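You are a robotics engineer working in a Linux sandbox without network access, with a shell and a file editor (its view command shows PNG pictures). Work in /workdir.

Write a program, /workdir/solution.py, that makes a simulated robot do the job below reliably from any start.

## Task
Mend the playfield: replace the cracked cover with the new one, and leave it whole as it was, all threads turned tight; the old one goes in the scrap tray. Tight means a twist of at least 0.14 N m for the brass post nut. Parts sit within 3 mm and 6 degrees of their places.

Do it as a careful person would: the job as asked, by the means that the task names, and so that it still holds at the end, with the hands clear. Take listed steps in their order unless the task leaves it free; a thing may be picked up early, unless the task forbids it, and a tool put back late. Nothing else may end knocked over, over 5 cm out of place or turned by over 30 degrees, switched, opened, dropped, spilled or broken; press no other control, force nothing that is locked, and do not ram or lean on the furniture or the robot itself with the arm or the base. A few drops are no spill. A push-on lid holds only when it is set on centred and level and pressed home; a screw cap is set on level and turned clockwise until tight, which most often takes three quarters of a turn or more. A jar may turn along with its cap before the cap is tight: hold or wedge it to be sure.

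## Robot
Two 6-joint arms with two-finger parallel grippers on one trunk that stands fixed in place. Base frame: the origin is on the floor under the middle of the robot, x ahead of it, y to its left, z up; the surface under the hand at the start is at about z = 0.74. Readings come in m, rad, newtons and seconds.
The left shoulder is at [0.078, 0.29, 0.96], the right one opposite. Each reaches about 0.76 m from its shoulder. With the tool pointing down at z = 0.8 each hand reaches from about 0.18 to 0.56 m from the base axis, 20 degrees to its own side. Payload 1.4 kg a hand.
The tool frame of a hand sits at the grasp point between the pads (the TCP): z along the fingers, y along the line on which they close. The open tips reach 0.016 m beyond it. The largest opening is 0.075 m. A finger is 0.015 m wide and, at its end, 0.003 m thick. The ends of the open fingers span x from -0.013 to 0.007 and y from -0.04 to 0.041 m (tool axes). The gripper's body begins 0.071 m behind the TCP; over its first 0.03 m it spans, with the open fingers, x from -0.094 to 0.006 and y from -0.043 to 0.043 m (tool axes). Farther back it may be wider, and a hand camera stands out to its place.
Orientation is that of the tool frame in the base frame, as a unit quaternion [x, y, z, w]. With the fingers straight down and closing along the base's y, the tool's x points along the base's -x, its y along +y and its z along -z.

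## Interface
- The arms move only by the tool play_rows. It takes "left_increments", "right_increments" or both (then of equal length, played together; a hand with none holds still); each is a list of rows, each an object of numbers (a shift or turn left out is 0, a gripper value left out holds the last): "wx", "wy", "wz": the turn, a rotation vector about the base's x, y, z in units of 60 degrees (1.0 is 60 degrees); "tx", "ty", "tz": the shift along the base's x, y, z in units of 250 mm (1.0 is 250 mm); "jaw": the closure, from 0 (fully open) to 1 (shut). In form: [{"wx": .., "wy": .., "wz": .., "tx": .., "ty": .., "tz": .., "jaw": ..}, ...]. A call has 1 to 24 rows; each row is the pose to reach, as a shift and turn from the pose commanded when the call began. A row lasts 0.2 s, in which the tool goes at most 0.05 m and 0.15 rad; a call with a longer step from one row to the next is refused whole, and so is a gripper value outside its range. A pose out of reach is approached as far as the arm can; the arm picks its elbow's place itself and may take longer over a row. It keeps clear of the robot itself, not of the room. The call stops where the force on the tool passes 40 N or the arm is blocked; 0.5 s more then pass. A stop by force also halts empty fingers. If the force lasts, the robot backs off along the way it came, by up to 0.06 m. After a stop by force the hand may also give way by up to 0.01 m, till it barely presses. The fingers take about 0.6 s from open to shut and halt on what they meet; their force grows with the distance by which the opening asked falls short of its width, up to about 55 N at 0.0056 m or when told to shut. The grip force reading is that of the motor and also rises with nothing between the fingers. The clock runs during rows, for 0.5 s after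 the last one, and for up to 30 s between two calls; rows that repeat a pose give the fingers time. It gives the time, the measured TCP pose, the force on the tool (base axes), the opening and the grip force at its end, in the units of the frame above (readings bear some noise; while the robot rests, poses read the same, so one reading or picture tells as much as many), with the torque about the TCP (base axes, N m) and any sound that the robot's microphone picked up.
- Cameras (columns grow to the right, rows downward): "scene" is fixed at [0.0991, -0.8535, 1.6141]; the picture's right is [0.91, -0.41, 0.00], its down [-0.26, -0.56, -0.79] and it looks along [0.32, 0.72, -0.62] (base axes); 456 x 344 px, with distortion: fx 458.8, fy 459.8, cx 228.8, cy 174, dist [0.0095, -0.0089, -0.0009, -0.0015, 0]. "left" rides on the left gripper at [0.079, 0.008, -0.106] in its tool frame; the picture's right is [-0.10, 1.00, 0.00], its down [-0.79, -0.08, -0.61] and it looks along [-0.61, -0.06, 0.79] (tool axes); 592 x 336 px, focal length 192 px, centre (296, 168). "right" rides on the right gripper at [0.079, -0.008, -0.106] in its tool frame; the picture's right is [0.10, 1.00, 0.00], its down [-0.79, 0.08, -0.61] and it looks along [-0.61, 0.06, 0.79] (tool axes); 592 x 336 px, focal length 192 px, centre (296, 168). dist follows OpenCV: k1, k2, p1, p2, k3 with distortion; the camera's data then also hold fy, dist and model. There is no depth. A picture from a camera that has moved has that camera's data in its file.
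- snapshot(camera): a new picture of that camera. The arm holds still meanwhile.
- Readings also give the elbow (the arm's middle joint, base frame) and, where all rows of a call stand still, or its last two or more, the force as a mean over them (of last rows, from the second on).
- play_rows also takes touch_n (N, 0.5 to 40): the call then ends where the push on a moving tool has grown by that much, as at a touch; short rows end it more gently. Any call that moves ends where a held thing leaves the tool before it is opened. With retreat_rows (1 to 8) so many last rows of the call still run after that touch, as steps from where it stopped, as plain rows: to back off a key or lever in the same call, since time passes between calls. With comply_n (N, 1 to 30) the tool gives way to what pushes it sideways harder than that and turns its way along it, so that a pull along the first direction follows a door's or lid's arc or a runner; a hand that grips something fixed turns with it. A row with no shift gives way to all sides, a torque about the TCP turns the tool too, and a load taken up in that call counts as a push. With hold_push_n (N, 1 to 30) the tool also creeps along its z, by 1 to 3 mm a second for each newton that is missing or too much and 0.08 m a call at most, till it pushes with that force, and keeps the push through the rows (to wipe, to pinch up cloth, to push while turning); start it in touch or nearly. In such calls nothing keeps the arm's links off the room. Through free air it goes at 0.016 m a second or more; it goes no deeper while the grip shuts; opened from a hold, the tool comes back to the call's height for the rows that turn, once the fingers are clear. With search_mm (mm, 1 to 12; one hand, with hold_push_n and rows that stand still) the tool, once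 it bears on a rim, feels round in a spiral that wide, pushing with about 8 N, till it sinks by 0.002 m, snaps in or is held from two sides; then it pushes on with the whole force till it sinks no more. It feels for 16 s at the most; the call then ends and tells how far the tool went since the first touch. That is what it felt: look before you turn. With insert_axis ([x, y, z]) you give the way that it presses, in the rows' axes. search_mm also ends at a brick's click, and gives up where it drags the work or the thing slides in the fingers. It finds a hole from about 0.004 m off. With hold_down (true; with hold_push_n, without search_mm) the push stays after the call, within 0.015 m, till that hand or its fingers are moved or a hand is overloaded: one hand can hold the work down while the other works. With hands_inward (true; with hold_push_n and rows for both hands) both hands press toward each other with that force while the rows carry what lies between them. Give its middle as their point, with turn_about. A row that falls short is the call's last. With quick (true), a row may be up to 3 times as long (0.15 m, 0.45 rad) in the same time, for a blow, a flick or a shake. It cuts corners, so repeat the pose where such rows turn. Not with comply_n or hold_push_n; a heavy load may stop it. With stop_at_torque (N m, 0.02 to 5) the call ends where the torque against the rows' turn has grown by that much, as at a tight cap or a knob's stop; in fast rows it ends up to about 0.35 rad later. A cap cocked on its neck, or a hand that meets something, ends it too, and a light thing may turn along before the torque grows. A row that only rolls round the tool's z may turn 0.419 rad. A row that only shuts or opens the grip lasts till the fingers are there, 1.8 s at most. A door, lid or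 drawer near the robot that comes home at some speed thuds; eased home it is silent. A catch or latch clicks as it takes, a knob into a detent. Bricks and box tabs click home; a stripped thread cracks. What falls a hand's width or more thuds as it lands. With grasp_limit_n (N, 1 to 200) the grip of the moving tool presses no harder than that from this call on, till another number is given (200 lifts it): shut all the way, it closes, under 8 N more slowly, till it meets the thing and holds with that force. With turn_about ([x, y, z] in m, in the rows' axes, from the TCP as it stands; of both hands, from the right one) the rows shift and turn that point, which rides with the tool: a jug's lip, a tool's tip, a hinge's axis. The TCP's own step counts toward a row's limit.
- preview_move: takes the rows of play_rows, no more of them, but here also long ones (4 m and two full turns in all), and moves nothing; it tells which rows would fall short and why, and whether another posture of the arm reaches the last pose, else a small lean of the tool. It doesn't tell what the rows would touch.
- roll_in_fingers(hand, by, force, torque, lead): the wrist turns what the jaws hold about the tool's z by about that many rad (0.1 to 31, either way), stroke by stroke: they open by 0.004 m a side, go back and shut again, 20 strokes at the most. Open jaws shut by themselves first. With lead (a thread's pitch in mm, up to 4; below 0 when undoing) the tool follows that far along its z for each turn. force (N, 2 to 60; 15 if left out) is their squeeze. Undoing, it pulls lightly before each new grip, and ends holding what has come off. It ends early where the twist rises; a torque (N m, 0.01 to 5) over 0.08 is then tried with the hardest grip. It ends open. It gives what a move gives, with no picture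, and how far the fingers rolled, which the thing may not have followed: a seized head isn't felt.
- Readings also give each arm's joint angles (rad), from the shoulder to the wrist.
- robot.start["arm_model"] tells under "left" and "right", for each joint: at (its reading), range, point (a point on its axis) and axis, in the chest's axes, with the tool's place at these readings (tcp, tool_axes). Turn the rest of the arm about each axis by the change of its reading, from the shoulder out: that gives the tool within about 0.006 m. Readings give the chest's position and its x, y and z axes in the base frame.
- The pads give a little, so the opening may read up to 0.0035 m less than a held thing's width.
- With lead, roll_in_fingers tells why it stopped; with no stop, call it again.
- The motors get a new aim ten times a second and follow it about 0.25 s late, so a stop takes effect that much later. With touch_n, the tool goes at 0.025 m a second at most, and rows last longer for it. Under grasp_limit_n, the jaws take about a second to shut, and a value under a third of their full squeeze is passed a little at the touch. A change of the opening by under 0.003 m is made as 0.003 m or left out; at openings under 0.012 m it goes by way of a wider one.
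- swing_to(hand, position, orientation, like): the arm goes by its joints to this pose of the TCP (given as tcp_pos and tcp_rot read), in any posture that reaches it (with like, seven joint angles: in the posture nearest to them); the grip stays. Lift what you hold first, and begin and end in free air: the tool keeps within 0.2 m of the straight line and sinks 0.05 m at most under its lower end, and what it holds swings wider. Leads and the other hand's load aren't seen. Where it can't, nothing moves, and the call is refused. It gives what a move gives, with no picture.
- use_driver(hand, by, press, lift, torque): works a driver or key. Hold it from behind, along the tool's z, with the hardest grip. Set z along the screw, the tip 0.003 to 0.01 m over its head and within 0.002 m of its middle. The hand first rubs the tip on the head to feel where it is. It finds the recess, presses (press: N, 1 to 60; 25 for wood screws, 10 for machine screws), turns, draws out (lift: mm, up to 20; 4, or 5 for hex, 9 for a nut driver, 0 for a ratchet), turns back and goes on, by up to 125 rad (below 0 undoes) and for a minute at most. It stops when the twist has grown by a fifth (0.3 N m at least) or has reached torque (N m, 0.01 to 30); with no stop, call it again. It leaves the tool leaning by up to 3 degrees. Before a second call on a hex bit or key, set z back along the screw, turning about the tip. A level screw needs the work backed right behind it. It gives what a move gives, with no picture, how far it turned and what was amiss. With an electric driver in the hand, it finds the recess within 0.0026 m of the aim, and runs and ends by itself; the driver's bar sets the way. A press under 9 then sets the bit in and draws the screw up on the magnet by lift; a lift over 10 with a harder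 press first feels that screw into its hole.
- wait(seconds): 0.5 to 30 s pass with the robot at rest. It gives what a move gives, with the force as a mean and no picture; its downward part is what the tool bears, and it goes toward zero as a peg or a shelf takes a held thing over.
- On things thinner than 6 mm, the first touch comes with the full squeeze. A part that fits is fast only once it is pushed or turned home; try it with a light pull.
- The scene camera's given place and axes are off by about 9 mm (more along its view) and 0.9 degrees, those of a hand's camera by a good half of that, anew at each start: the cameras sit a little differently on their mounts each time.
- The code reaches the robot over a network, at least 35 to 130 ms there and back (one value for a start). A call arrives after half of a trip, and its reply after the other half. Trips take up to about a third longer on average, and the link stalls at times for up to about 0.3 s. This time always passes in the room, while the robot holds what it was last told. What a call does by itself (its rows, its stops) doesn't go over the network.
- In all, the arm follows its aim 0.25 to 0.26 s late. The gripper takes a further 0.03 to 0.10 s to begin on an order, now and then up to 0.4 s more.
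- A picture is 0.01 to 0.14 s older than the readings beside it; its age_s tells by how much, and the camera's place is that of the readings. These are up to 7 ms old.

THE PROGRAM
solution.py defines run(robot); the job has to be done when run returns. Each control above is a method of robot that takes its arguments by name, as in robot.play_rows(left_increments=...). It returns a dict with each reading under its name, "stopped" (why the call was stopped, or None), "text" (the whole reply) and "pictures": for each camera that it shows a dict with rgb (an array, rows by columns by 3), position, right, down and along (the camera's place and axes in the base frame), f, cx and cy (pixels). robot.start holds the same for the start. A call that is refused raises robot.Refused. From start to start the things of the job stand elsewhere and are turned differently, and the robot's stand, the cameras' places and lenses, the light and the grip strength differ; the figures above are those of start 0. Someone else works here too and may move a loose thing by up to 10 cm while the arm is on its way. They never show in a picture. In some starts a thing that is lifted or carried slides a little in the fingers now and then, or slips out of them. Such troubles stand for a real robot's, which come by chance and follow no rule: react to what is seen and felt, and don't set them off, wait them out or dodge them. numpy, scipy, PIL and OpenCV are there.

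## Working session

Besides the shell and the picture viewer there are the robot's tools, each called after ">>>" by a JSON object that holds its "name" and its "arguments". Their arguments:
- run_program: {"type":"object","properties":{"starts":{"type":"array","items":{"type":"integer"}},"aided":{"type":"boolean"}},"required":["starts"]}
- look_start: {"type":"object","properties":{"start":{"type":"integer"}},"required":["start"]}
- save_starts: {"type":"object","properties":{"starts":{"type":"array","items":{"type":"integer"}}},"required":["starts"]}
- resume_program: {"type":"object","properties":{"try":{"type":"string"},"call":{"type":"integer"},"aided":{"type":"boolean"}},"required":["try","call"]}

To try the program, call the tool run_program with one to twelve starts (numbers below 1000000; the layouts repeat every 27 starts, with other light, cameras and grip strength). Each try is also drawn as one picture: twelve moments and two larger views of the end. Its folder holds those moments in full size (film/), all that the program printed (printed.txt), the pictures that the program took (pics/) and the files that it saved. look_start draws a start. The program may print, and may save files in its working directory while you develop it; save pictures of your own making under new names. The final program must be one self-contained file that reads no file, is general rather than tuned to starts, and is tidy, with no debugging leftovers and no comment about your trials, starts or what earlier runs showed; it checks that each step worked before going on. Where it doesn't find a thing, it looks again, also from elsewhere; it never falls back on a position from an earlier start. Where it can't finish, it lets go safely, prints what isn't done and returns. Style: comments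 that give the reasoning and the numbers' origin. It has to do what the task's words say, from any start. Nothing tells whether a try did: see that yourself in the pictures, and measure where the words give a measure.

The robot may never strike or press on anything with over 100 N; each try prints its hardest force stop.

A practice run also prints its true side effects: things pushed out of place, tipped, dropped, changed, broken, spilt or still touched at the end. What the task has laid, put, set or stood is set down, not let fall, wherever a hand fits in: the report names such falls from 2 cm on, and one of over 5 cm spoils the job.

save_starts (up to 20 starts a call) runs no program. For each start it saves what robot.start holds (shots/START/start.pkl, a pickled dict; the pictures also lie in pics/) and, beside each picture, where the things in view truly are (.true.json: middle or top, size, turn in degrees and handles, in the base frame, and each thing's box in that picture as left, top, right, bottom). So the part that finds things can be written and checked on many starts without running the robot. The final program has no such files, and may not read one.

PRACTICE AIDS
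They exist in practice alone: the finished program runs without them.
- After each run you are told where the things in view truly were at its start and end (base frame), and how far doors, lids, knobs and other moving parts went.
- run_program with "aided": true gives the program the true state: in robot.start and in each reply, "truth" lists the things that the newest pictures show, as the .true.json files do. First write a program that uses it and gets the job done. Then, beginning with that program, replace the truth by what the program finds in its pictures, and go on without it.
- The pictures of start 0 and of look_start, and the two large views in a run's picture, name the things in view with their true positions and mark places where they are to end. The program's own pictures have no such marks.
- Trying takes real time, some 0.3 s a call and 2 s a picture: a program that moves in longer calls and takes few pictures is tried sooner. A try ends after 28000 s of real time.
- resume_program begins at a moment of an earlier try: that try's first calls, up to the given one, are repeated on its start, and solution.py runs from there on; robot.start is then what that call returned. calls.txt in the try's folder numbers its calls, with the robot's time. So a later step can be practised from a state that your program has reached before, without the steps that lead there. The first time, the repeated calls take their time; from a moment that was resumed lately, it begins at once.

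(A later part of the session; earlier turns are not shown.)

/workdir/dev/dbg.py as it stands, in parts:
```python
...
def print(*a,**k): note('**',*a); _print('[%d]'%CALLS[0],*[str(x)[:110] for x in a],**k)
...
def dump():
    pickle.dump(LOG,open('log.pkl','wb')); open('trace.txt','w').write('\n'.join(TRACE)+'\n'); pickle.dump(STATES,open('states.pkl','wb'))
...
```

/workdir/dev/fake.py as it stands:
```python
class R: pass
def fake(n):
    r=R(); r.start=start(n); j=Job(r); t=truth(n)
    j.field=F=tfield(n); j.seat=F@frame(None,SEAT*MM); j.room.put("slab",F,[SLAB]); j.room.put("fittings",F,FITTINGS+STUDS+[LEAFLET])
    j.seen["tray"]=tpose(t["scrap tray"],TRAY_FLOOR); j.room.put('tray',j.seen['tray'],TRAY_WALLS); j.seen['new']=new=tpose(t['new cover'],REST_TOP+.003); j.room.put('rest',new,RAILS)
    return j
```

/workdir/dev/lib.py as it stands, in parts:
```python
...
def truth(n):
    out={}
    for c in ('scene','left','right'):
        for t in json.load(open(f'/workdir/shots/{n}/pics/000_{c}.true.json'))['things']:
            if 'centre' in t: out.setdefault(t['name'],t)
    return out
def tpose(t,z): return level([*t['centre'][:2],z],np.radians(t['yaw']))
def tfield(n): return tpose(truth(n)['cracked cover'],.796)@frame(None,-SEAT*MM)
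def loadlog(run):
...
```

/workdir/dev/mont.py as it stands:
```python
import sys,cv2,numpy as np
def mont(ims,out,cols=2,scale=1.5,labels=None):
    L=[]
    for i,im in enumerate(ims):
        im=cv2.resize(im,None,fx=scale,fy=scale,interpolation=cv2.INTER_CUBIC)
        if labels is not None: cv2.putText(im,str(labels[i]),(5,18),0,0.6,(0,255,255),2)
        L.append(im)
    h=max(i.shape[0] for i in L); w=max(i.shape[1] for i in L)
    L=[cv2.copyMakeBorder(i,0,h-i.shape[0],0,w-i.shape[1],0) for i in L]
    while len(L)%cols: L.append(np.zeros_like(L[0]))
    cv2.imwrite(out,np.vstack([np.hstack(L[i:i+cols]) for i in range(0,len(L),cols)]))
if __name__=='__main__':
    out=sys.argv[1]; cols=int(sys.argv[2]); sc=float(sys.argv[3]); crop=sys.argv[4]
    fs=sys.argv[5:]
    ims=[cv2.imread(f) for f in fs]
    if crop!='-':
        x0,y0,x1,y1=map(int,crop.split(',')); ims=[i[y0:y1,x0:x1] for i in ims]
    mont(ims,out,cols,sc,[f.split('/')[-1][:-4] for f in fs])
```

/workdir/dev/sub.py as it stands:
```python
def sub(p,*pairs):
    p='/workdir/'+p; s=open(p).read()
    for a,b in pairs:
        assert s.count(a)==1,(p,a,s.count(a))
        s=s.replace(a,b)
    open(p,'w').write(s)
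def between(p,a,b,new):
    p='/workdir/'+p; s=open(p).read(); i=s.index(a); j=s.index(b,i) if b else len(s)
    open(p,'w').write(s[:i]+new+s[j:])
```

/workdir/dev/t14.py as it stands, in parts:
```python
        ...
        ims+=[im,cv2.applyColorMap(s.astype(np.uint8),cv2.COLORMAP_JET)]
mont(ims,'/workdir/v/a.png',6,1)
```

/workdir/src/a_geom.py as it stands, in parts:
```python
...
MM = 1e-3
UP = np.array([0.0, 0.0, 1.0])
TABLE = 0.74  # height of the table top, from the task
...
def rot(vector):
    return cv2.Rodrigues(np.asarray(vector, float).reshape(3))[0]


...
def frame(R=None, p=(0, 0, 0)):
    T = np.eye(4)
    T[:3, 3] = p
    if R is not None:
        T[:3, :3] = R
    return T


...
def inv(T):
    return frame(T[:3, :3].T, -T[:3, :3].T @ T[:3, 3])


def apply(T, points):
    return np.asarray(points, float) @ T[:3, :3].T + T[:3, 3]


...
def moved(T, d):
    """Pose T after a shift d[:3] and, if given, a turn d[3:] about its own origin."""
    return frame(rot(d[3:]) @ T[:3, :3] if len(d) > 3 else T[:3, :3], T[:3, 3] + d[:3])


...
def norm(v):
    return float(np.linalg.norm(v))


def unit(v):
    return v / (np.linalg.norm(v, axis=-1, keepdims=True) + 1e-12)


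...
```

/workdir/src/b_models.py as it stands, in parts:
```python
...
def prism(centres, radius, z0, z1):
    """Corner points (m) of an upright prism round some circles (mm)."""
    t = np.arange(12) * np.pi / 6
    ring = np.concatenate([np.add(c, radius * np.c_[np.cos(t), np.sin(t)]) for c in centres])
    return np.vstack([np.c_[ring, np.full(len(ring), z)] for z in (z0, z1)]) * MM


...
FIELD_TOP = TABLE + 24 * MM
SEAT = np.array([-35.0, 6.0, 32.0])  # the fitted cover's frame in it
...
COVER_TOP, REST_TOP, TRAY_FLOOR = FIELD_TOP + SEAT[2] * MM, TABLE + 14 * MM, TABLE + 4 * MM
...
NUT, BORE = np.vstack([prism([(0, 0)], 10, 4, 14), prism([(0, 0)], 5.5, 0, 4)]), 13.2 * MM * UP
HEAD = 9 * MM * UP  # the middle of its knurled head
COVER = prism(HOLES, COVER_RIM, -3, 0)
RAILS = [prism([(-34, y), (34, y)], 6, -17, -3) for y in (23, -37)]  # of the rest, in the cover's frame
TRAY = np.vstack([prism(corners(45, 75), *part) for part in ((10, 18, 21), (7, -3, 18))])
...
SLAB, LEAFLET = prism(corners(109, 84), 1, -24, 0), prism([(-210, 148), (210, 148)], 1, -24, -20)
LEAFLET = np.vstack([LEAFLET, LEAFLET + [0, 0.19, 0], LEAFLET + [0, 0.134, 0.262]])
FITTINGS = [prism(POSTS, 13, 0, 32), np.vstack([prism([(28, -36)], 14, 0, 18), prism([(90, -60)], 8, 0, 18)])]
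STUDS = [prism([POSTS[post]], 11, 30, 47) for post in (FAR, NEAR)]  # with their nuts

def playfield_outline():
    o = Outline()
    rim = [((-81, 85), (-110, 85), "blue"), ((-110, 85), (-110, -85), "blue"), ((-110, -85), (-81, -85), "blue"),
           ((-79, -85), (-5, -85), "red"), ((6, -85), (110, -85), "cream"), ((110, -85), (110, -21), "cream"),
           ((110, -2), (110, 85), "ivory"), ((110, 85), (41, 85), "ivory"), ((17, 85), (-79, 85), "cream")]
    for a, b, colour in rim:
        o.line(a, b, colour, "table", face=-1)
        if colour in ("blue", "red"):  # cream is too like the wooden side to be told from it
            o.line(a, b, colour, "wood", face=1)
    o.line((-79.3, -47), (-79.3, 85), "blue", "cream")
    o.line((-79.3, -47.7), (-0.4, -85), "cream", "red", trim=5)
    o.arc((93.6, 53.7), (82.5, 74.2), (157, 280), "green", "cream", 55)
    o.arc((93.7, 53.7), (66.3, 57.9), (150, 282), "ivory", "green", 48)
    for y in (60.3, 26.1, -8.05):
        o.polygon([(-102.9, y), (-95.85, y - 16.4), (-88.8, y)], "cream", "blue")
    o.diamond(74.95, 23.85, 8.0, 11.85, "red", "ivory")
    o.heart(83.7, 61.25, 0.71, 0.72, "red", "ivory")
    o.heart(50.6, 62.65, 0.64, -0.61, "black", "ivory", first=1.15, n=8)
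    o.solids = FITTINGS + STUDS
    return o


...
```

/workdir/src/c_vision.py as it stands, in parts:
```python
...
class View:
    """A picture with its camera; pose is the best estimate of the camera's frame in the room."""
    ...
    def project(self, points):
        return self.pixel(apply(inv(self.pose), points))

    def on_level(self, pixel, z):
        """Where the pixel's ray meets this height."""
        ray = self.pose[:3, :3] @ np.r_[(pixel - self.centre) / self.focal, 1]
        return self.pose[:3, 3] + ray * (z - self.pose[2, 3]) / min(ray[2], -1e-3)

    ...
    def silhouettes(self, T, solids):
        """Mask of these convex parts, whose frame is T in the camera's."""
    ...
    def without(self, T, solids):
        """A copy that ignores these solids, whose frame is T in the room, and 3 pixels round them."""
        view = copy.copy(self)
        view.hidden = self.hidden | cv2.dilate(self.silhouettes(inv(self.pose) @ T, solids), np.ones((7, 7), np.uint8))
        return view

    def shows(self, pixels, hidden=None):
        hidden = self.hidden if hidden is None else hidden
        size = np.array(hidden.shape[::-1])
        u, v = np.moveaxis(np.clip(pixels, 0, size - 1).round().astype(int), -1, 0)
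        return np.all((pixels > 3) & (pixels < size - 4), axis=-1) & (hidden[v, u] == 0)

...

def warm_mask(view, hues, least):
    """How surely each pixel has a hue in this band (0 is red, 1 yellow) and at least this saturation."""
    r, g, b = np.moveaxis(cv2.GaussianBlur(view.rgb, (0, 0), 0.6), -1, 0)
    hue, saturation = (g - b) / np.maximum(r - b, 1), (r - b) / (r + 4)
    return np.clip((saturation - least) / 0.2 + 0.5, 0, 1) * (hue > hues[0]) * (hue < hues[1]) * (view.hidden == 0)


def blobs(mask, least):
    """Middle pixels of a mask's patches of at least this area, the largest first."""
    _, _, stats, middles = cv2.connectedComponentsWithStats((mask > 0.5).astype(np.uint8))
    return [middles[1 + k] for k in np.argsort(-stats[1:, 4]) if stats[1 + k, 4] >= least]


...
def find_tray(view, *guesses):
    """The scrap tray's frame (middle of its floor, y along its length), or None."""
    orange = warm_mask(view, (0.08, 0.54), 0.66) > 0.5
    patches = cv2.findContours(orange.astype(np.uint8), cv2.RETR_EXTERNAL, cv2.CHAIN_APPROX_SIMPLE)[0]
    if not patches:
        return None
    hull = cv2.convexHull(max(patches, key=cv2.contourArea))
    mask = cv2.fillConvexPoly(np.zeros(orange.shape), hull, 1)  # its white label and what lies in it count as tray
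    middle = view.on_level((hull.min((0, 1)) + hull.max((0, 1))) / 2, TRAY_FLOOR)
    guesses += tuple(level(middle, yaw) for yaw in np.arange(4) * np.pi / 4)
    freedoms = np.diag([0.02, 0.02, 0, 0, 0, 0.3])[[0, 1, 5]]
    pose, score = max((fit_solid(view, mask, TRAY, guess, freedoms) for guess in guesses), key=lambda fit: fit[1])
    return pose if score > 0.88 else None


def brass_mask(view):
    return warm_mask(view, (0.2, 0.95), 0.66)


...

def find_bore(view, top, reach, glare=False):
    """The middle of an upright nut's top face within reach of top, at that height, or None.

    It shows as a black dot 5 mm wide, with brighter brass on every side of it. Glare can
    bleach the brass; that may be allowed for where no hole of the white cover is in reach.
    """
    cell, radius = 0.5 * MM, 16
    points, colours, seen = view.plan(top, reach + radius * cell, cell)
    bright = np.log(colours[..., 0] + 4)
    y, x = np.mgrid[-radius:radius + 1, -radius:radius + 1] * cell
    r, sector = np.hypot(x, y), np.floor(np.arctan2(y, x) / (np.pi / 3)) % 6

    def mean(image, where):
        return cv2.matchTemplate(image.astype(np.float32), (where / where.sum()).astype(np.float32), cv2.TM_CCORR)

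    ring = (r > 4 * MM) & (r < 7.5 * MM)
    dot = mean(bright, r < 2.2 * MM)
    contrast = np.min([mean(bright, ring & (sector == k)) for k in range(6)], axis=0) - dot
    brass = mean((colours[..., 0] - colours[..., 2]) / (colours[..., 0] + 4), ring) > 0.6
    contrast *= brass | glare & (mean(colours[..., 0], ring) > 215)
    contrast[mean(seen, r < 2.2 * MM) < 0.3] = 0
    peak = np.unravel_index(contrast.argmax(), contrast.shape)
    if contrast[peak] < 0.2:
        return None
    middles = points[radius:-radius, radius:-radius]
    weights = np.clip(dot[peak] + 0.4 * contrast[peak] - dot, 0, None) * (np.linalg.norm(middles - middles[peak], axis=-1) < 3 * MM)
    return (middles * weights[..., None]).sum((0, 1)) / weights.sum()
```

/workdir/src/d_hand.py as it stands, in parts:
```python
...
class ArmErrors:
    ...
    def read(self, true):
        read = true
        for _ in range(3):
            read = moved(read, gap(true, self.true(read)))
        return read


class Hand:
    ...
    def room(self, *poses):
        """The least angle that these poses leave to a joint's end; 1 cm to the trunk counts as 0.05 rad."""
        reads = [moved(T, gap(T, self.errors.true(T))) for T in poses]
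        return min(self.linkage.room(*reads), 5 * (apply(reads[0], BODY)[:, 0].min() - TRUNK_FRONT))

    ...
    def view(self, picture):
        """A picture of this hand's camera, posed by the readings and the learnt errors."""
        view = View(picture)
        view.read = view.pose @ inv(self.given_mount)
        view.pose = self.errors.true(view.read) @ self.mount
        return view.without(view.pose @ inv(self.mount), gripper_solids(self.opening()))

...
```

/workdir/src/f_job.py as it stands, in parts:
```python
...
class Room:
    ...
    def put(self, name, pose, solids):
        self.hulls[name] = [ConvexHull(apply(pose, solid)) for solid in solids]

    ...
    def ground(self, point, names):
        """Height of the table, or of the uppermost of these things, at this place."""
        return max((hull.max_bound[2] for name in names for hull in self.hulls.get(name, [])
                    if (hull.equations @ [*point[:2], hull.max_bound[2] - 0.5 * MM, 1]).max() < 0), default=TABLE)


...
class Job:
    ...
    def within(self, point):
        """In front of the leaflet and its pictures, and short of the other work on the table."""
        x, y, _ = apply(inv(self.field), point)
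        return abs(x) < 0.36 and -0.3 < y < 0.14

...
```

```bash
cd /workdir && cp -r src old/src_017 && cat > /tmp/ed.py <<'EOF'
exec(open('/workdir/dev/sub.py').read())
between('src/c_vision.py','def brass_mask(view):','def find_bore(', '''def resting_nuts(foot):
    """The poses in which a nut can rest with its head over the point foot, the upright one first.

    It stands on either face, leans on the rims of its collar and head, or lies on its side.
    """
    ways = [(0, 0), (np.pi, 0), *itertools.product((np.pi / 4, np.pi / 2), np.arange(24) * np.pi / 12)]
    turns = [frame(rot([0, 0, yaw]) @ rot([0, tilt, 0])) for tilt, yaw in ways]
    return [moved(T, foot - np.r_[apply(T, HEAD)[:2], apply(T, NUT)[:, 2].min()]) for T in turns]


def match_nut(view, poses, reach):
    """For each pose of a nut, (score, pose shifted sideways by up to reach to where it fits best).

    A score adds up evidence in square mm: brass within the silhouette and none round it, an
    even brightness on the flat faces (the knurled rim is streaked), and a bore that stands out.
    """
    cell, half = 0.7 * MM, 22
    centre, margin = apply(poses[0], HEAD), round(reach / cell)
    middle, zoom = view.project(centre), apply(inv(view.pose), centre)[2] / view.focal[0] / cell
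    grid = np.mgrid[-half - margin:half + margin + 1, -half - margin:half + margin + 1].T
    seen, colours = view.shows(middle + grid / zoom), view.colours(middle + grid / zoom)
    hue, saturation = warmth(colours)
    saturation *= (hue > 0.2) & (hue < 1.1)
    # Brass mirrors what is round it, so it only has to be richer than that; glare speaks neither for nor against.
    least = np.clip(np.percentile(saturation[np.linalg.norm(grid, axis=-1) > half], 85) + 0.2, 0.3, 0.62)
    brass = np.clip((saturation - least) / 0.1, np.where(colours[..., 0] > 240, 0, -1), 1)
    brass = cv2.morphologyEx(brass, cv2.MORPH_CLOSE, cv2.getStructuringElement(cv2.MORPH_ELLIPSE, (5, 5)))
    bright = np.log(colours.mean(-1) + 10)

    def total(image, where):
        return cv2.matchTemplate((image * seen).astype(np.float32), where.astype(np.float32), cv2.TM_CCORR)

    matches = []
    for pose in poses:
        labels = np.zeros((2 * half + 1, 2 * half + 1), np.uint8)
        for part, label in nut_parts(apply(inv(pose), view.pose[:3, 3])[2] / MM):
            corners = (view.project(apply(pose, part)) - middle) * zoom + half
            cv2.fillConvexPoly(labels, cv2.convexHull((corners * 8).round().astype(np.int32)), label, shift=3)
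        face, hole = cv2.erode(np.uint8(labels == FACE), np.ones((3, 3))), labels == HOLE
        ring = cv2.dilate(labels, np.ones((9, 9))) > cv2.dilate(np.uint8(labels > 0) * 255, np.ones((3, 3)))
        score = total(brass, labels > 0) - RING * total(np.maximum(brass, 0), ring)
        if face.sum() > 10:
            area, hole_area = total(1, face) + 1e-3, total(1, hole) + 1e-3
            mean = total(bright, face) / area
            spread = np.sqrt(np.maximum(total(bright ** 2, face) / area - mean ** 2, 0) + 0.08 ** 2)
            score += 0.5 * area * np.log(0.35 / spread)
            score += hole_area * np.clip(2 * np.abs(mean - total(bright, hole) / hole_area), 0, 1.5)
        shift = np.array(np.unravel_index(score.argmax(), score.shape))[::-1] - margin
        head = apply(pose, HEAD)
        matches.append((score.max() * (cell / MM) ** 2, moved(pose, view.on_level(view.project(head) + shift / zoom, head[2]) - head)))
    return matches


RING=1.0
def crossing(views, points):
    """The point nearest to each view's line of sight through its point."""
    rays = [unit(point - view.pose[:3, 3]) for view, point in zip(views, points)]
    across = [np.eye(3) - np.outer(ray, ray) for ray in rays]
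    return np.linalg.lstsq(np.vstack(across), np.concatenate([A @ point for A, point in zip(across, points)]), rcond=None)[0]


''')
between('src/c_vision.py','def warm_mask(','def blobs(','''def warmth(colours):
    """Hue (0 is red, 1 yellow) and saturation, for warm colours."""
    r, g, b = np.moveaxis(colours, -1, 0)
    return (g - b) / np.maximum(r - b, 1), (r - b) / (r + 4)


def warm_mask(view, hues, least):
    """The pixels with a hue in this band and at least this saturation."""
    hue, saturation = warmth(cv2.GaussianBlur(view.rgb, (0, 0), 0.6))
    return np.uint8((saturation > least) & (hue > hues[0]) & (hue < hues[1]) & (view.hidden == 0))


''')
sub('src/c_vision.py',('cv2.connectedComponentsWithStats((mask > 0.5).astype(np.uint8))','cv2.connectedComponentsWithStats(mask)'),
 ('orange = warm_mask(view, (0.08, 0.54), 0.66) > 0.5\n    patches = cv2.findContours(orange.astype(np.uint8),','orange = warm_mask(view, (0.08, 0.54), 0.66)\n    patches = cv2.findContours(orange,'),
 ('brass = mean((colours[..., 0] - colours[..., 2]) / (colours[..., 0] + 4), ring) > 0.6','brass = mean(warmth(colours)[1], ring) > 0.6'))
sub('src/b_models.py',('def playfield_outline():','''RIM, FACE, HOLE = 1, 2, 3


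def nut_parts(eye):
    """(solid, kind) of a nut's parts from back to front, as seen from this height (mm) in its frame."""
    def part(radius, z0, z1, kind):
        return prism([(0, 0)], radius, z0, z1), kind
    collar, head = part(6, 0, 4, RIM), part(10, 4, 14, RIM)
    if eye > 4:
        return [collar, head] + [part(10, 14, 14, FACE), part(2.5, 13.6, 13.6, HOLE)] * bool(eye > 14)
    return [head, part(10, 4, 4, FACE), collar] + [part(6, 0, 0, FACE), part(2.5, 0.4, 0.4, HOLE)] * bool(eye < 0)


def playfield_outline():'''))
EOF
python3 /tmp/ed.py
cat > dev/t15.py <<'EOF'
exec(open('/workdir/dev/lib.py').read())
G=pickle.load(open('/tmp/groups.pkl','rb'))
def mk(d): v=View.__new__(View); v.__dict__.update(d); return v
for RING in map(float,sys.argv[1:]):
    out=[];best_=[];tri=[]
    for g in G:
        poses=resting_nuts(np.r_[g['c'][:2],g['z']]); V=[mk(d) for d in g['views'][:3]]
        M=[match_nut(v,poses,.016) for v in V]; S=np.array([[m[0] for m in ms] for ms in M])
        ax=rot([0,0,g['yaw']])@rot([0,g['tilt'],0])@UP; err=np.degrees([np.arccos(np.clip(p[:3,2]@ax,-1,1)) for p in poses])
        tot=S.sum(0); k=tot.argmax(); good=err<35
        out.append((round(tot[good].max()-tot[~good].max()),g['name'])); best_.append(S.max(1).min())
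        tri.append((crossing(V,[apply(ms[k][1],HEAD) for ms in M])-apply(poses[k],HEAD))[2]/MM)
    print(RING,sorted(out)[:7]); print(np.sort(best_)[:10]); print(np.sort(tri))
EOF
time python3 dev/t15.py 0 .5 1
```

```text
0.0 [(36, '132:117'), (41, '138:144'), (42, '145:113'), (47, '145:155'), (48, '7:279'), (49, '10:288'), (59, '109:158')]
[115.7 121.2 150.7 215.3 218.  220.5 222.8 235.1 237.  242.4]
[-3.8 -3.6 -3.  -2.8 -2.7 -2.5 -2.1 -1.8 -1.2 -1.2 -0.8 -0.8 -0.7 -0.4 -0.3 -0.3 -0.2 -0.2 -0.1 -0.   0.   0.1  0.4  0.7  0.7  0.8  0.8  1.   1.   1.3  1.4  1.4  1.5
  1.6  1.6  2.   2.3  2.5 11.7]
0.5 [(32, '132:117'), (42, '145:113'), (44, '138:144'), (48, '7:279'), (49, '10:288'), (49, '145:155'), (63, '109:158')]
[113.8 115.7 150.6 215.3 218.  220.5 222.8 233.8 237.  241.6]
[-4.1 -3.6 -2.8 -2.7 -2.6 -2.5 -2.1 -1.8 -1.2 -1.2 -0.8 -0.8 -0.7 -0.4 -0.3 -0.3 -0.2 -0.2 -0.1 -0.   0.   0.1  0.4  0.7  0.7  0.7  0.8  0.8  1.   1.2  1.4  1.4  1.5
  1.6  1.6  2.   2.3  2.5 11.7]
1.0 [(28, '132:117'), (42, '145:113'), (47, '138:144'), (48, '7:279'), (49, '145:155'), (50, '10:288'), (64, '130:190')]
[106.4 115.7 150.5 215.3 218.  220.5 222.7 232.5 237.  240.9]
[-3.6 -3.4 -2.8 -2.7 -2.6 -2.5 -2.1 -1.8 -1.5 -1.2 -1.2 -0.8 -0.7 -0.4 -0.3 -0.3 -0.2 -0.2 -0.1 -0.   0.   0.1  0.4  0.6  0.7  0.7  0.7  0.8  1.   1.2  1.4  1.4  1.5
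  1.6  1.6  2.   2.3  2.5 11.7]
real	0m17.254s
user	0m16.859s
sys	0m0.194s
```

```bash
cd /workdir && cat > dev/t16.py <<'EOF'
exec(open('/workdir/dev/lib.py').read()); exec(open('/workdir/dev/fake.py').read())
import time
RING=1.
T=[];Fa=[];miss=[];ims=[]
for run in sorted(glob.glob('/workdir/runs/01[57]_*')):
    run=run.split('/')[-1]; L=loadlog(run); n=int(run.split('start')[1])%27; j=fake(n)
    for l in L:
        if l['tool'][2,3]<.86 or 'tray' not in l['seen'] or not l['nuts']: continue
        j.field=F=l['field']; j.seat=F@frame(None,SEAT*MM); j.room.put("slab",F,[SLAB]); j.room.put("fittings",F,FITTINGS+STUDS+[LEAFLET])
        v=l['view']
        if l['held'] is not None: continue
        v=v.without(F,STUDS).without(l['seen']['tray'],[TRAY]).without(l['seen']['old'],[COVER])
        got=[]
        for pixel in blobs(warm_mask(v,(.2,.95),float(sys.argv[1])),int(sys.argv[2]))[:12]:
            feet=[v.on_level(pixel,z+8*MM)-8*MM*UP for z in (TABLE,FIELD_TOP,COVER_TOP)]
            ms=[m for foot in feet if abs(j.room.ground(foot,["slab","fittings"])-foot[2])<MM and j.within(foot) for m in match_nut(v,resting_nuts(foot)[::2],.008)]
            if not ms: continue
            s,p=max(ms,key=lambda m:m[0]); d=min(norm(apply(p,HEAD)-c) for c,_,_ in l['nuts'])
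            (T if d<.02 else Fa).append((round(s),run[4:],l['call'],tuple((apply(inv(F),p[:3,3])/MM).round().astype(int).tolist()))); got.append(p[:3,3])
            if d>=.02 and s>100:
                u=v.project(apply(p,HEAD)); z=3; ims.append(np.ascontiguousarray(cv2.warpAffine(v.rgb,np.array([[z,0,80-u[0]*z],[0,z,80-u[1]*z]]),(160,160))[...,::-1].astype(np.uint8)))
        for c,t,_ in l['nuts']:
            if j.within(c) and c[2]<.79 and v.shows(v.project(c)) and not any(norm(c-g)<.025 for g in got): miss.append((run[4:],l['call'],t,round(norm(c-v.pose[:3,3]),2)))
print(len(T),sorted(T)[:15]); print(len(Fa),sorted(Fa)[::-1][:25]); print(len(miss),miss)
if ims: mont(ims[:40],'/workdir/v/a.png',8,1)
EOF
time python3 dev/t16.py .62 20
```

```text
136 [(-175, 'start103', 147, (-57, -62, 4)), (-85, 'start109', 130, (-57, -64, 4)), (-59, 'start109', 162, (-72, -65, 0)), (11, 'start132', 124, (60, -189, -14)), (32, 'start104', 182, (-70, -64, 0)), (56, 'start101', 148, (-68, -53, 4)), (73, 'start108', 152, (-92, 41, 4)), (120, 'start101', 148, (-92, 42, 4)), (127, 'start103', 149, (-73, -64, 0)), (132, 'start110', 130, (-95, 44, 0)), (143, 'start103', 179, (-95, 50, 10)), (155, 'start102', 130, (-95, 47, 0)), (162, 'start104', 147, (-96, 47, 0)), (162, 'start110', 159, (-71, -66, 0)), (163, 'start103', 171, (-71, -65, 0))]
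444 [(574, 'start103', 147, (-140, 69, -24)), (554, 'start104', 142, (-136, 69, -20)), (551, 'start111', 147, (-213, 29, -20)), (550, 'start108', 149, (-135, 71, -20)), (549, 'start104', 144, (-135, 69, -20)), (547, 'start103', 145, (-140, 69, -24)), (542, 'start101', 145, (-135, 70, -24)), (537, 'start107', 125, (-137, 70, -20)), (536, 'start101', 143, (-135, 70, -24)), (526, 'start107', 127, (-138, 70, -20)), (524, 'start103', 145, (-112, -56, -24)), (503, 'start110', 125, (-136, 69, -20)), (501, 'start102', 125, (-137, 72, -20)), (490, 'start110', 127, (-137, 69, -20)), (484, 'start108', 147, (-135, 72, -20)), (481, 'start102', 127, (-138, 72, -20)), (461, 'start106', 241, (-236, -47, -20)), (442, 'start111', 225, (-215, 28, -20)), (442, 'start107', 125, (-112, -56, -24)), (442, 'start103', 125, (-112, -55, -24)), (439, 'start109', 130, (-136, 69, -24)), (439, 'start104', 269, (-220, 17, -20)), (439, 'start101', 291, (-198, -67, -20)), (438, 'start103', 127, (-117, 67, -24)), (436, 'start107', 105, (-113, -57, -24))]
64 [('start101', 123, 0, 0.28), ('start101', 143, 0, 0.41), ('start101', 145, 0, 0.41), ('start102', 105, 0, 0.36), ('start102', 107, 0, 0.27), ('start102', 125, 0, 0.41), ('start102', 125, 0, 0.36), ('start102', 127, 0, 0.42), ('start102', 127, 0, 0.36), ('start103', 125, 0, 0.34), ('start103', 127, 0, 0.27), ('start103', 145, 0, 0.4), ('start103', 145, 0, 0.34), ('start103', 147, 0, 0.4), ('start104', 124, 0, 0.28), ('start104', 142, 0, 0.42), ('start104', 144, 0, 0.42), ('start106', 106, 0, 0.38), ('start106', 129, 0, 0.43), ('start106', 129, 0, 0.38), ('start106', 131, 0, 0.44), ('start106', 131, 0, 0.39), ('start107', 105, 0, 0.36), ('start107', 107, 0, 0.27), ('start107', 125, 0, 0.41), ('start107', 125, 0, 0.36), ('start107', 127, 0, 0.42), ('start107',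 127, 0, 0.36), ('start108', 129, 0, 0.27), ('start108', 147, 0, 0.41), ('start108', 149, 0, 0.41), ('start109', 108, 0, 0.37), ('start109', 110, 0, 0.28), ('start109', 128, 0, 0.42), ('start109', 130, 0, 0.42), ('start110', 105, 0, 0.36), ('start110', 107, 0, 0.27), ('start110', 125, 0, 0.41), ('start110', 125, 0, 0.36), ('start110', 127, 0, 0.42), ('start110', 127, 0, 0.36), ('start118', 122, 0, 0.36), ('start118', 138, 0, 0.36), ('start118', 156, 0, 0.42), ('start118', 156, 0, 0.36), ('start118', 166, 0, 0.42), ('start118', 166, 0, 0.36), ('start118', 174, 0, 0.42), ('start118', 174, 0, 0.36), ('start118', 184, 0, 0.42), ('start118', 184, 0, 0.36), ('start118', 192, 0, 0.42), ('start118', 192, 0, 0.36), ('start118', 200, 0, 0.42), ('start118', 200, 0, 0.36), ('start118', 210, 0, 0.42), ('start118', 210, 0, 0.36), ('start118', 220, 0, 0.42), ('start118', 220, 0, 0.36), ('start118', 228, 0, 0.44), ('start118', 228, 0, 0.38), ('start118', 238, 0, 0.42), ('start118', 238, 0, 0.36), ('start132', 146, 180, 0.24)]
real	1m0.968s
user	0m59.290s
sys	0m0.895s
```

View /workdir/v/a.png

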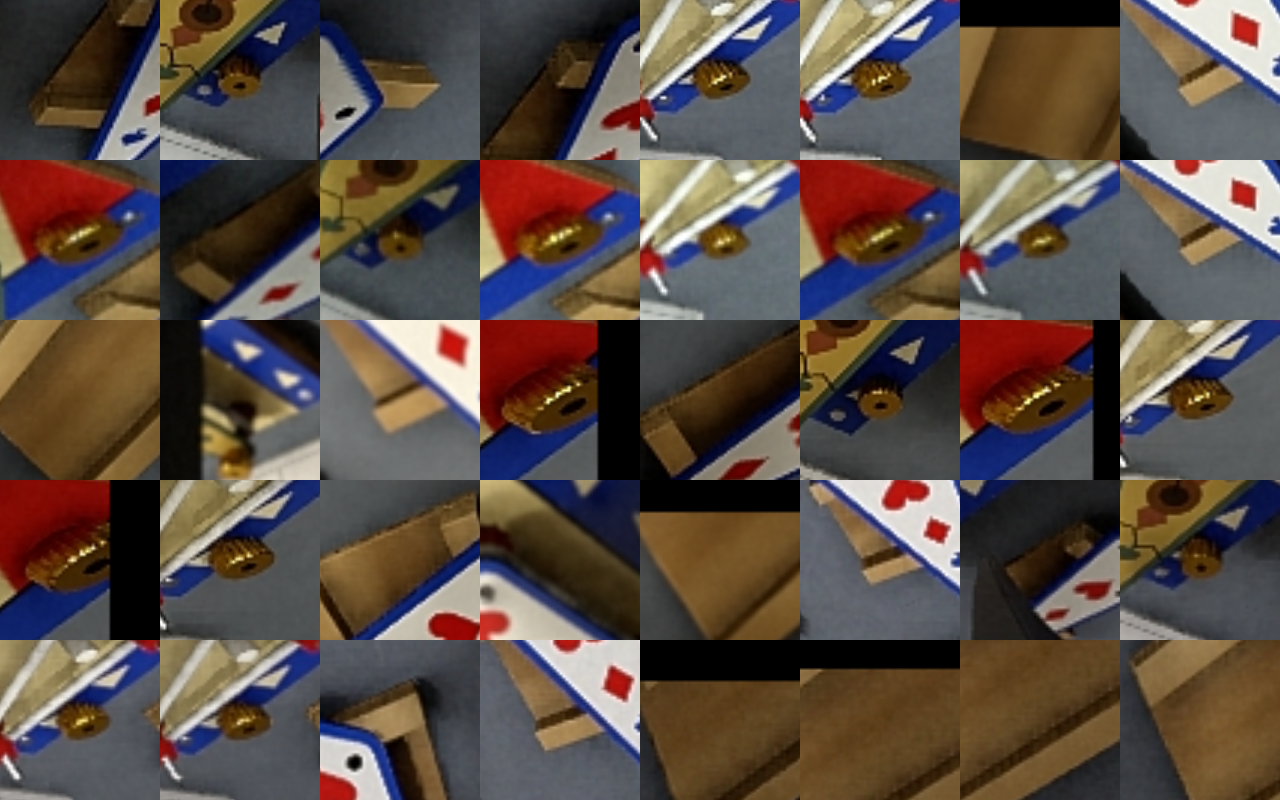

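```bash
cd /workdir && cat > dev/t16.py <<'EOF'
exec(open('/workdir/dev/lib.py').read()); exec(open('/workdir/dev/fake.py').read())
import time
RING=1.
C=[]
for run in sorted(glob.glob('/workdir/runs/01[457]_*')):
    run=run.split('/')[-1]; L=loadlog(run); n=int(run.split('start')[1])%27; j=fake(n)
    for l in L:
        if not l['nuts'] or 'seen' not in l or 'tray' not in l['seen'] or l['held'] is not None: continue
        if l['tool'][2,3]<.86 and not l['tag'].startswith('inspect'): continue
        j.field=F=l['field']; j.seat=F@frame(None,SEAT*MM); j.room.put("slab",F,[SLAB]); j.room.put("fittings",F,FITTINGS+STUDS+[LEAFLET])
        v=l['view'].without(F,STUDS).without(l['seen']['tray'],[TRAY]).without(l['seen']['old'],[COVER])
        for pixel in blobs(warm_mask(v,(.2,.95),.62),20)[:12]:
            feet=[v.on_level(pixel,z+8*MM)-8*MM*UP for z in (TABLE,FIELD_TOP,COVER_TOP)]
            ms=[m for foot in feet if abs(j.room.ground(foot,["slab","fittings"])-foot[2])<MM and j.within(foot) for m in match_nut(v,resting_nuts(foot)[::2],.008)]
            if not ms: continue
            s,p=max(ms,key=lambda m:m[0]); h=apply(p,HEAD); ray=unit(h-v.pose[:3,3]); d=min(norm(np.cross(h-c,ray)) for c,_,_ in l['nuts'])
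            if s<60: continue
            m=(v.silhouettes(inv(v.pose)@p,[NUT])>0)&(v.hidden==0); col=v.rgb[m]; hue,sat=warmth(col); lb=np.log(col.mean(1)+10)
            u=v.project(h); z=3
            C.append(dict(true=d<.015,s=s,run=run[4:],call=l['call'],dist=norm(h-v.pose[:3,3]),sat=np.percentile(sat,[50,75,90]),hue=np.median(hue),sd=lb.std(),im=np.ascontiguousarray(cv2.warpAffine(v.rgb,np.array([[z,0,80-u[0]*z],[0,z,80-u[1]*z]]),(160,160))[...,::-1].astype(np.uint8))))
pickle.dump(C,open('/tmp/cands.pkl','wb'))
np.set_printoptions(precision=2)
for t in (True,False):
    c=[x for x in C if x['true']==t and x['dist']<.3]; print(t,len(c))
    for k in ('s','hue','sd'): print(' ',k,np.percentile([x[k] for x in c],[0,2,10,50,90,98,100]))
    for i in range(3): print('  sat',i,np.percentile([x['sat'][i] for x in c],[0,2,10,50,90,98,100]))
EOF
time python3 dev/t16.py
```

```text
True 241
  s [ 72.6  143.34 248.46 339.6  465.45 610.49 633.08]
  hue [0.48 0.5  0.57 0.65 0.78 0.93 1.  ]
  sd [0.23 0.31 0.37 0.55 0.8  0.94 1.  ]
  sat 0 [0.03 0.12 0.55 0.77 0.85 0.9  0.91]
  sat 1 [0.16 0.36 0.73 0.87 0.91 0.94 0.95]
  sat 2 [0.51 0.76 0.88 0.92 0.95 0.96 0.96]
False 201
  s [ 61.11  67.01  87.97 204.1  394.31 541.13 599.18]
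  hue [0.35 0.45 0.53 0.59 0.67 0.7  0.74]
  sd [0.03 0.05 0.11 0.33 0.53 0.7  0.79]
  sat 0 [0.41 0.46 0.48 0.65 0.73 0.81 0.89]
  sat 1 [0.43 0.48 0.54 0.7  0.78 0.85 0.95]
  sat 2 [0.56 0.64 0.68 0.76 0.85 0.92 0.96]
real	1m48.039s
user	1m45.380s
sys	0m1.558s
```

```bash
cd /workdir && cat > /tmp/x.py <<'EOF'
exec(open('/workdir/dev/lib.py').read())
C=[c for c in pickle.load(open('/tmp/cands.pkl','rb')) if c['dist']<.3]
f=lambda c:c['sat'][2]
T=sorted([c for c in C if c['true']],key=f)[:16]; F=sorted([c for c in C if not c['true'] and c['s']>100],key=f)[::-1][:32]
mont([c['im'] for c in T+F],'/workdir/v/a.png',8,1,['%.2f %d %.2f'%(f(c),c['s'],c['sd']) for c in T+F])
print([(c['run'],c['call']) for c in T]); print([(c['run'],c['call']) for c in F])
EOF
python3 /tmp/x.py
```

```text
[('start108', 181), ('start103', 179), ('start107', 157), ('start102', 159), ('start101', 181), ('start103', 171), ('start7', 316), ('start107', 149), ('start107', 149), ('start108', 173), ('start7', 318), ('start145', 77), ('start145', 140), ('start132', 77), ('start10', 126), ('start106', 167)]
[('start7', 126), ('start118', 210), ('start118', 220), ('start118', 184), ('start106', 6), ('start106', 134), ('start111', 104), ('start118', 192), ('start106', 6), ('start130', 194), ('start118', 161), ('start7', 135), ('start135', 94), ('start132', 100), ('start7', 126), ('start133', 79), ('start133', 6), ('start111', 6), ('start133', 100), ('start118', 169), ('start133', 81), ('start118', 161), ('start111', 6), ('start101', 123), ('start118', 213), ('start133', 98), ('start133', 77), ('start133', 79), ('start118', 187), ('start118', 231), ('start103', 127), ('start106', 134)]
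```

View /workdir/v/a.png

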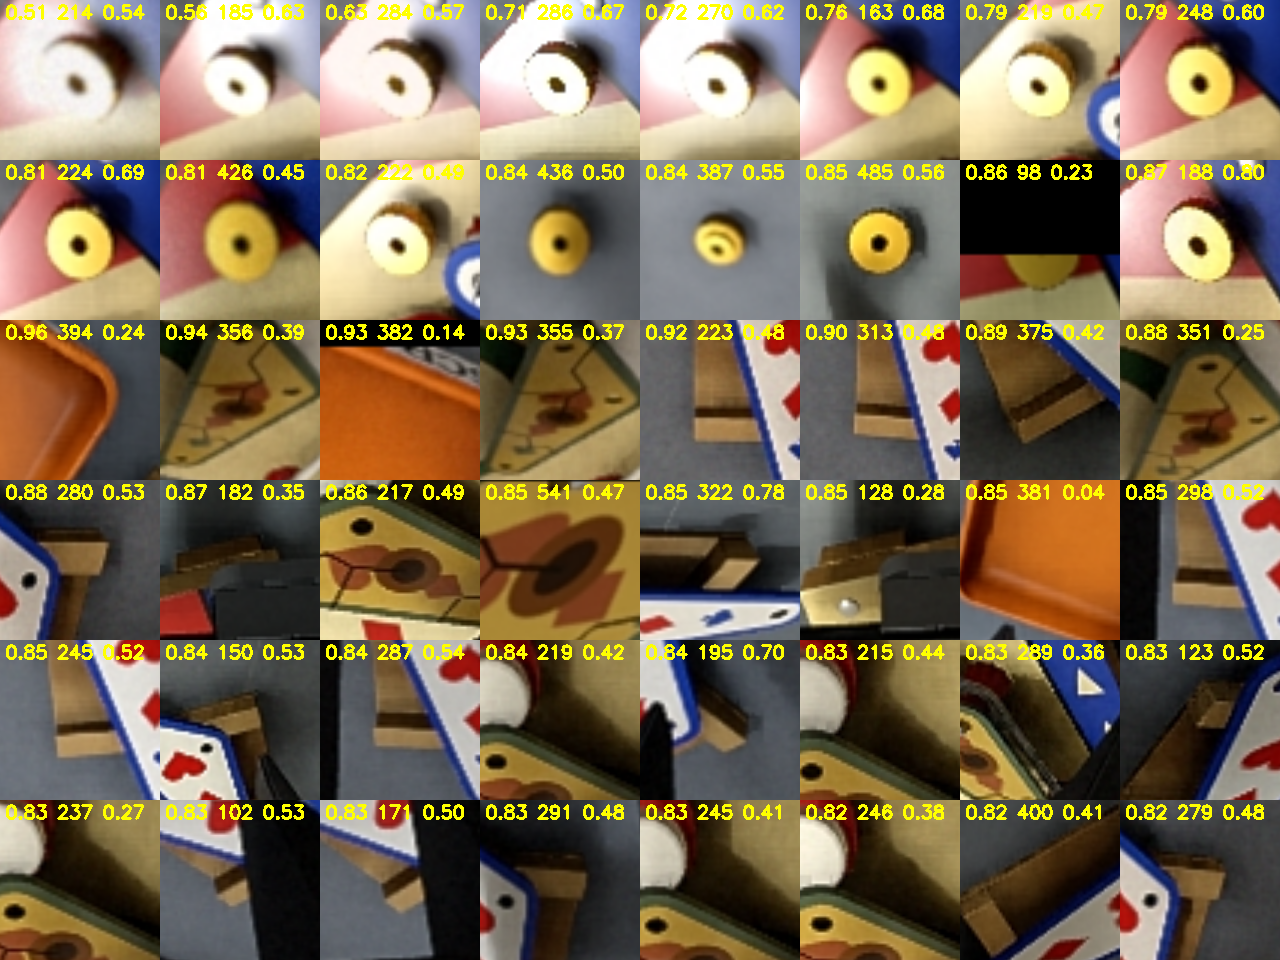

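```bash
cd /workdir && python3 - <<'EOF'
exec(open('/workdir/dev/lib.py').read())
t=truth(0)
for k in ('cover rest','new cover','scrap tray'): print(t[k])
for n in range(27):
    t=truth(n); F=tfield(n); 
    if 'cover rest' in t: print(n,(apply(inv(tpose(t['new cover'],REST_TOP+.003)),t['cover rest']['centre'])/MM).round(),round(t['cover rest']['yaw']-t['new cover']['yaw']),(apply(inv(F),t['new cover']['centre'])/MM).round(),round(t['new cover']['yaw']+78),(apply(inv(F),t['scrap tray']['centre'])/MM).round(),round(t['scrap tray']['yaw']+78))
EOF
python3 dev/t15.py 1.5 2 2.5
```

```text
{'name': 'cover rest', 'centre': [0.38, 0.202, 0.747], 'size': [0.08, 0.072, 0.014], 'yaw': -79.0, 'tilt': 0, 'foot_top_z': [0.74, 0.754], 'box': [167, 173, 189, 189]}
{'name': 'new cover', 'centre': [0.388, 0.198, 0.755], 'size': [0.059, 0.131, 0.003], 'yaw': -79.0, 'tilt': 0, 'foot_top_z': [0.754, 0.757]}
{'name': 'scrap tray', 'centre': [0.535, -0.176, 0.752], 'size': [0.11, 0.17, 0.025], 'yaw': -78.0, 'tilt': 0, 'foot_top_z': [0.74, 0.765], 'box': [240, 216, 316, 275]}
0 [ -5.  -7. -10.] 0 [-196.  -68.   -9.] -1 [200.  -2. -12.] 0
1 [ -5.  -7. -10.] 0 [-219.   74.   -9.] 30 [199.  -2. -12.] 0
2 [ -6.  -6. -10.] 0 [-194. -111.   -9.] 9 [199.  -2. -12.] 0
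3 [ -6.  -7. -10.] 0 [-216.   41.   -9.] 12 [199.  -2. -12.] 0
4 [ -5.  -7. -10.] 0 [-229.  -28.   -9.] -10 [199.  -2. -12.] 0
5 [ -6.  -7. -10.] 0 [-204.  -25.   -9.] 13 [199.  -2. -12.] 0
6 [ -7.  -7. -10.] 0 [-215.  -36.   -9.] -23 [199.  -2. -12.] 0
7 [ -6.  -6. -10.] 0 [-181.  -97.   -9.] 7 [200.  -2. -12.] 0
8 [ -6.  -7. -10.] 0 [-197. -104.   -9.] -11 [200.  -2. -12.] 0
9 [ -6.  -7. -10.] 0 [-193. -123.   -9.] -7 [200.  -2. -12.] 0
10 [ -7.  -6. -10.] 0 [-222.   35.   -9.] 22 [201.  -1. -12.] 0
11 [ -6.  -6. -10.] 0 [-188. -130.   -9.] 39 [199.  -2. -12.] 0
12 [ -6.  -8. -10.] 0 [-211.    5.   -9.] 3 [199.  -2. -12.] 0
13 [ -6.  -7. -10.] 0 [-208.   38.   -9.] 16 [200.  -2. -12.] 0
14 [ -6.  -7. -10.] 0 [-199.    8.   -9.] 8 [199.  -2. -12.] 0
15 [ -6.  -8. -10.] 0 [-174. -133.   -9.] 33 [200.  -2. -12.] 0
16 [ -6.  -7. -10.] 0 [-223.   26.   -9.] -37 [200.  -2. -12.] 0
17 [ -6.  -8. -10.] 0 [-219.   41.   -9.] -17 [199.  -2. -12.] 0
18 [ -6.  -7. -10.] 0 [-190.  -81.   -9.] 22 [199.  -2. -12.] 0
19 [ -6.  -8. -10.] 0 [-204.  -90.   -9.] -39 [200.  -2. -12.] 0
20 [ -6.  -7. -10.] 0 [-219.  -69.   -9.] 28 [200.  -2. -12.] 0
21 [ -6.  -7. -10.] 0 [-196.  -56.   -9.] 4 [199.  -2. -12.] 0
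22 [ -6.  -8. -10.] 0 [-211.  -81.   -9.] -12 [199.  -2. -12.] 0
23 [ -6.  -7. -10.] 0 [-210.   34.   -9.] -2 [200.  -2. -12.] 0
24 [ -6.  -7. -10.] 0 [-185. -140.   -9.] 8 [200.  -1. -12.] 0
25 [ -6.  -7. -10.] 0 [-231.  -36.   -9.] -13 [200.  -2. -12.] 0
26 [ -6.  -7. -10.] 0 [-199.  -33.   -9.] 8 [199.  -2. -12.] 0
1.5 [(22, '132:117'), (42, '145:113'), (48, '7:279'), (49, '145:155'), (50, '10:288'), (50, '138:144'), (66, '130:190')]
[ 98.9 115.7 150.4 215.3 218.  220.5 222.7 231.2 237.  240.1]
[-3.6 -3.4 -2.8 -2.7 -2.6 -2.5 -2.1 -1.8 -1.5 -1.2 -1.2 -0.8 -0.7 -0.3 -0.3 -0.2 -0.2 -0.1 -0.   0.   0.1  0.2  0.4  0.5  0.7  0.7  0.7  0.8  1.   1.2  1.2  1.4  1.4
  1.5  1.6  1.6  2.   2.3  2.5]
2.0 [(17, '132:117'), (42, '145:113'), (48, '7:279'), (49, '145:155'), (50, '10:288'), (53, '138:144'), (66, '130:94')]
[ 91.5 115.7 150.4 215.3 218.  220.5 222.7 229.9 233.6 237. ]
[-3.6 -3.4 -2.8 -2.7 -2.6 -2.5 -2.1 -1.8 -1.5 -1.2 -0.9 -0.8 -0.7 -0.3 -0.3 -0.2 -0.2 -0.1 -0.   0.   0.1  0.2  0.4  0.5  0.7  0.7  0.7  0.8  1.   1.2  1.2  1.4  1.4
  1.5  1.6  1.6  2.   2.3  2.5]
2.5 [(11, '132:117'), (42, '145:113'), (48, '7:279'), (49, '145:155'), (51, '10:288'), (55, '138:144'), (66, '130:94')]
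[ 84.1 115.7 150.3 208.3 215.3 218.  220.5 222.7 228.6 237. ]
[-3.6 -3.4 -2.8 -2.7 -2.6 -2.5 -2.1 -1.8 -1.6 -1.2 -0.9 -0.8 -0.7 -0.3 -0.3 -0.2 -0.2 -0.1 -0.   0.   0.1  0.2  0.4  0.5  0.7  0.7  0.7  0.8  1.   1.2  1.2  1.4  1.4
  1.5  1.6  1.6  2.   2.3  2.5]
```

```bash
cd /workdir && python3 - <<'EOF'
exec(open('/workdir/dev/sub.py').read())
sub('src/b_models.py',("RAILS = [prism([(-34, y), (34, y)], 6, -17, -3) for y in (23, -37)]  # of the rest, in the cover's frame",
"REST = prism(corners(38, 34) + (-6, -7), 2, -17, -3)  # in the frame of the cover that lies on it\nRAILS = [prism([(-40, y), (28, y)], 6, -17, -3) for y in (23, -37)]"))
sub('dev/t16.py',("RING=1.","RING=2."),(".without(l['seen']['old'],[COVER])",".without(l['seen']['old'],[COVER]).without(l['W']@j.seen['new'],[REST])"),("for run in sorted(glob.glob('/workdir/runs/01[457]_*')):","for run in sorted(glob.glob('/workdir/runs/01[57]_*')):\n    if '118' in run: continue"))
EOF
python3 dev/t16.py; sed -i "s/f=lambda c:c\['sat'\]\[2\]/f=lambda c:c['s']/" /tmp/x.py; python3 /tmp/x.py
```

```text
True 193
  s [ 72.6  153.14 244.94 323.82 438.53 504.19 608.99]
  hue [0.48 0.5  0.57 0.65 0.79 0.91 1.  ]
  sd [0.25 0.31 0.37 0.59 0.83 0.93 1.  ]
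  sat 0 [0.03 0.08 0.53 0.76 0.83 0.89 0.9 ]
  sat 1 [0.19 0.32 0.7  0.86 0.91 0.94 0.94]
  sat 2 [0.56 0.72 0.88 0.92 0.95 0.96 0.96]
False 34
  s [ 62.6   65.62  79.92 119.74 222.14 241.65 256.81]
  hue [0.53 0.54 0.55 0.59 0.67 0.69 0.7 ]
  sd [0.14 0.16 0.19 0.28 0.36 0.58 0.7 ]
  sat 0 [0.56 0.58 0.59 0.63 0.7  0.74 0.75]
  sat 1 [0.62 0.62 0.63 0.69 0.77 0.8  0.8 ]
  sat 2 [0.64 0.64 0.66 0.73 0.82 0.85 0.87]
[('start130', 213), ('start103', 179), ('start103', 149), ('start130', 117), ('start130', 167), ('start110', 159), ('start103', 171), ('start104', 147), ('start106', 167), ('start103', 179), ('start106', 167), ('start130', 71), ('start108', 181), ('start135', 71), ('start107', 149), ('start135', 117)]
[('start138', 77), ('start138', 123), ('start138', 148), ('start138', 209), ('start145', 75), ('start145', 138), ('start145', 96), ('start111', 6), ('start145', 159), ('start138', 6), ('start108', 181), ('start130', 194), ('start106', 109), ('start130', 192), ('start105', 6), ('start138', 177), ('start138', 173), ('start130', 213), ('start138', 126), ('start132', 100), ('start107', 157), ('start138', 203), ('start138', 207)]
```

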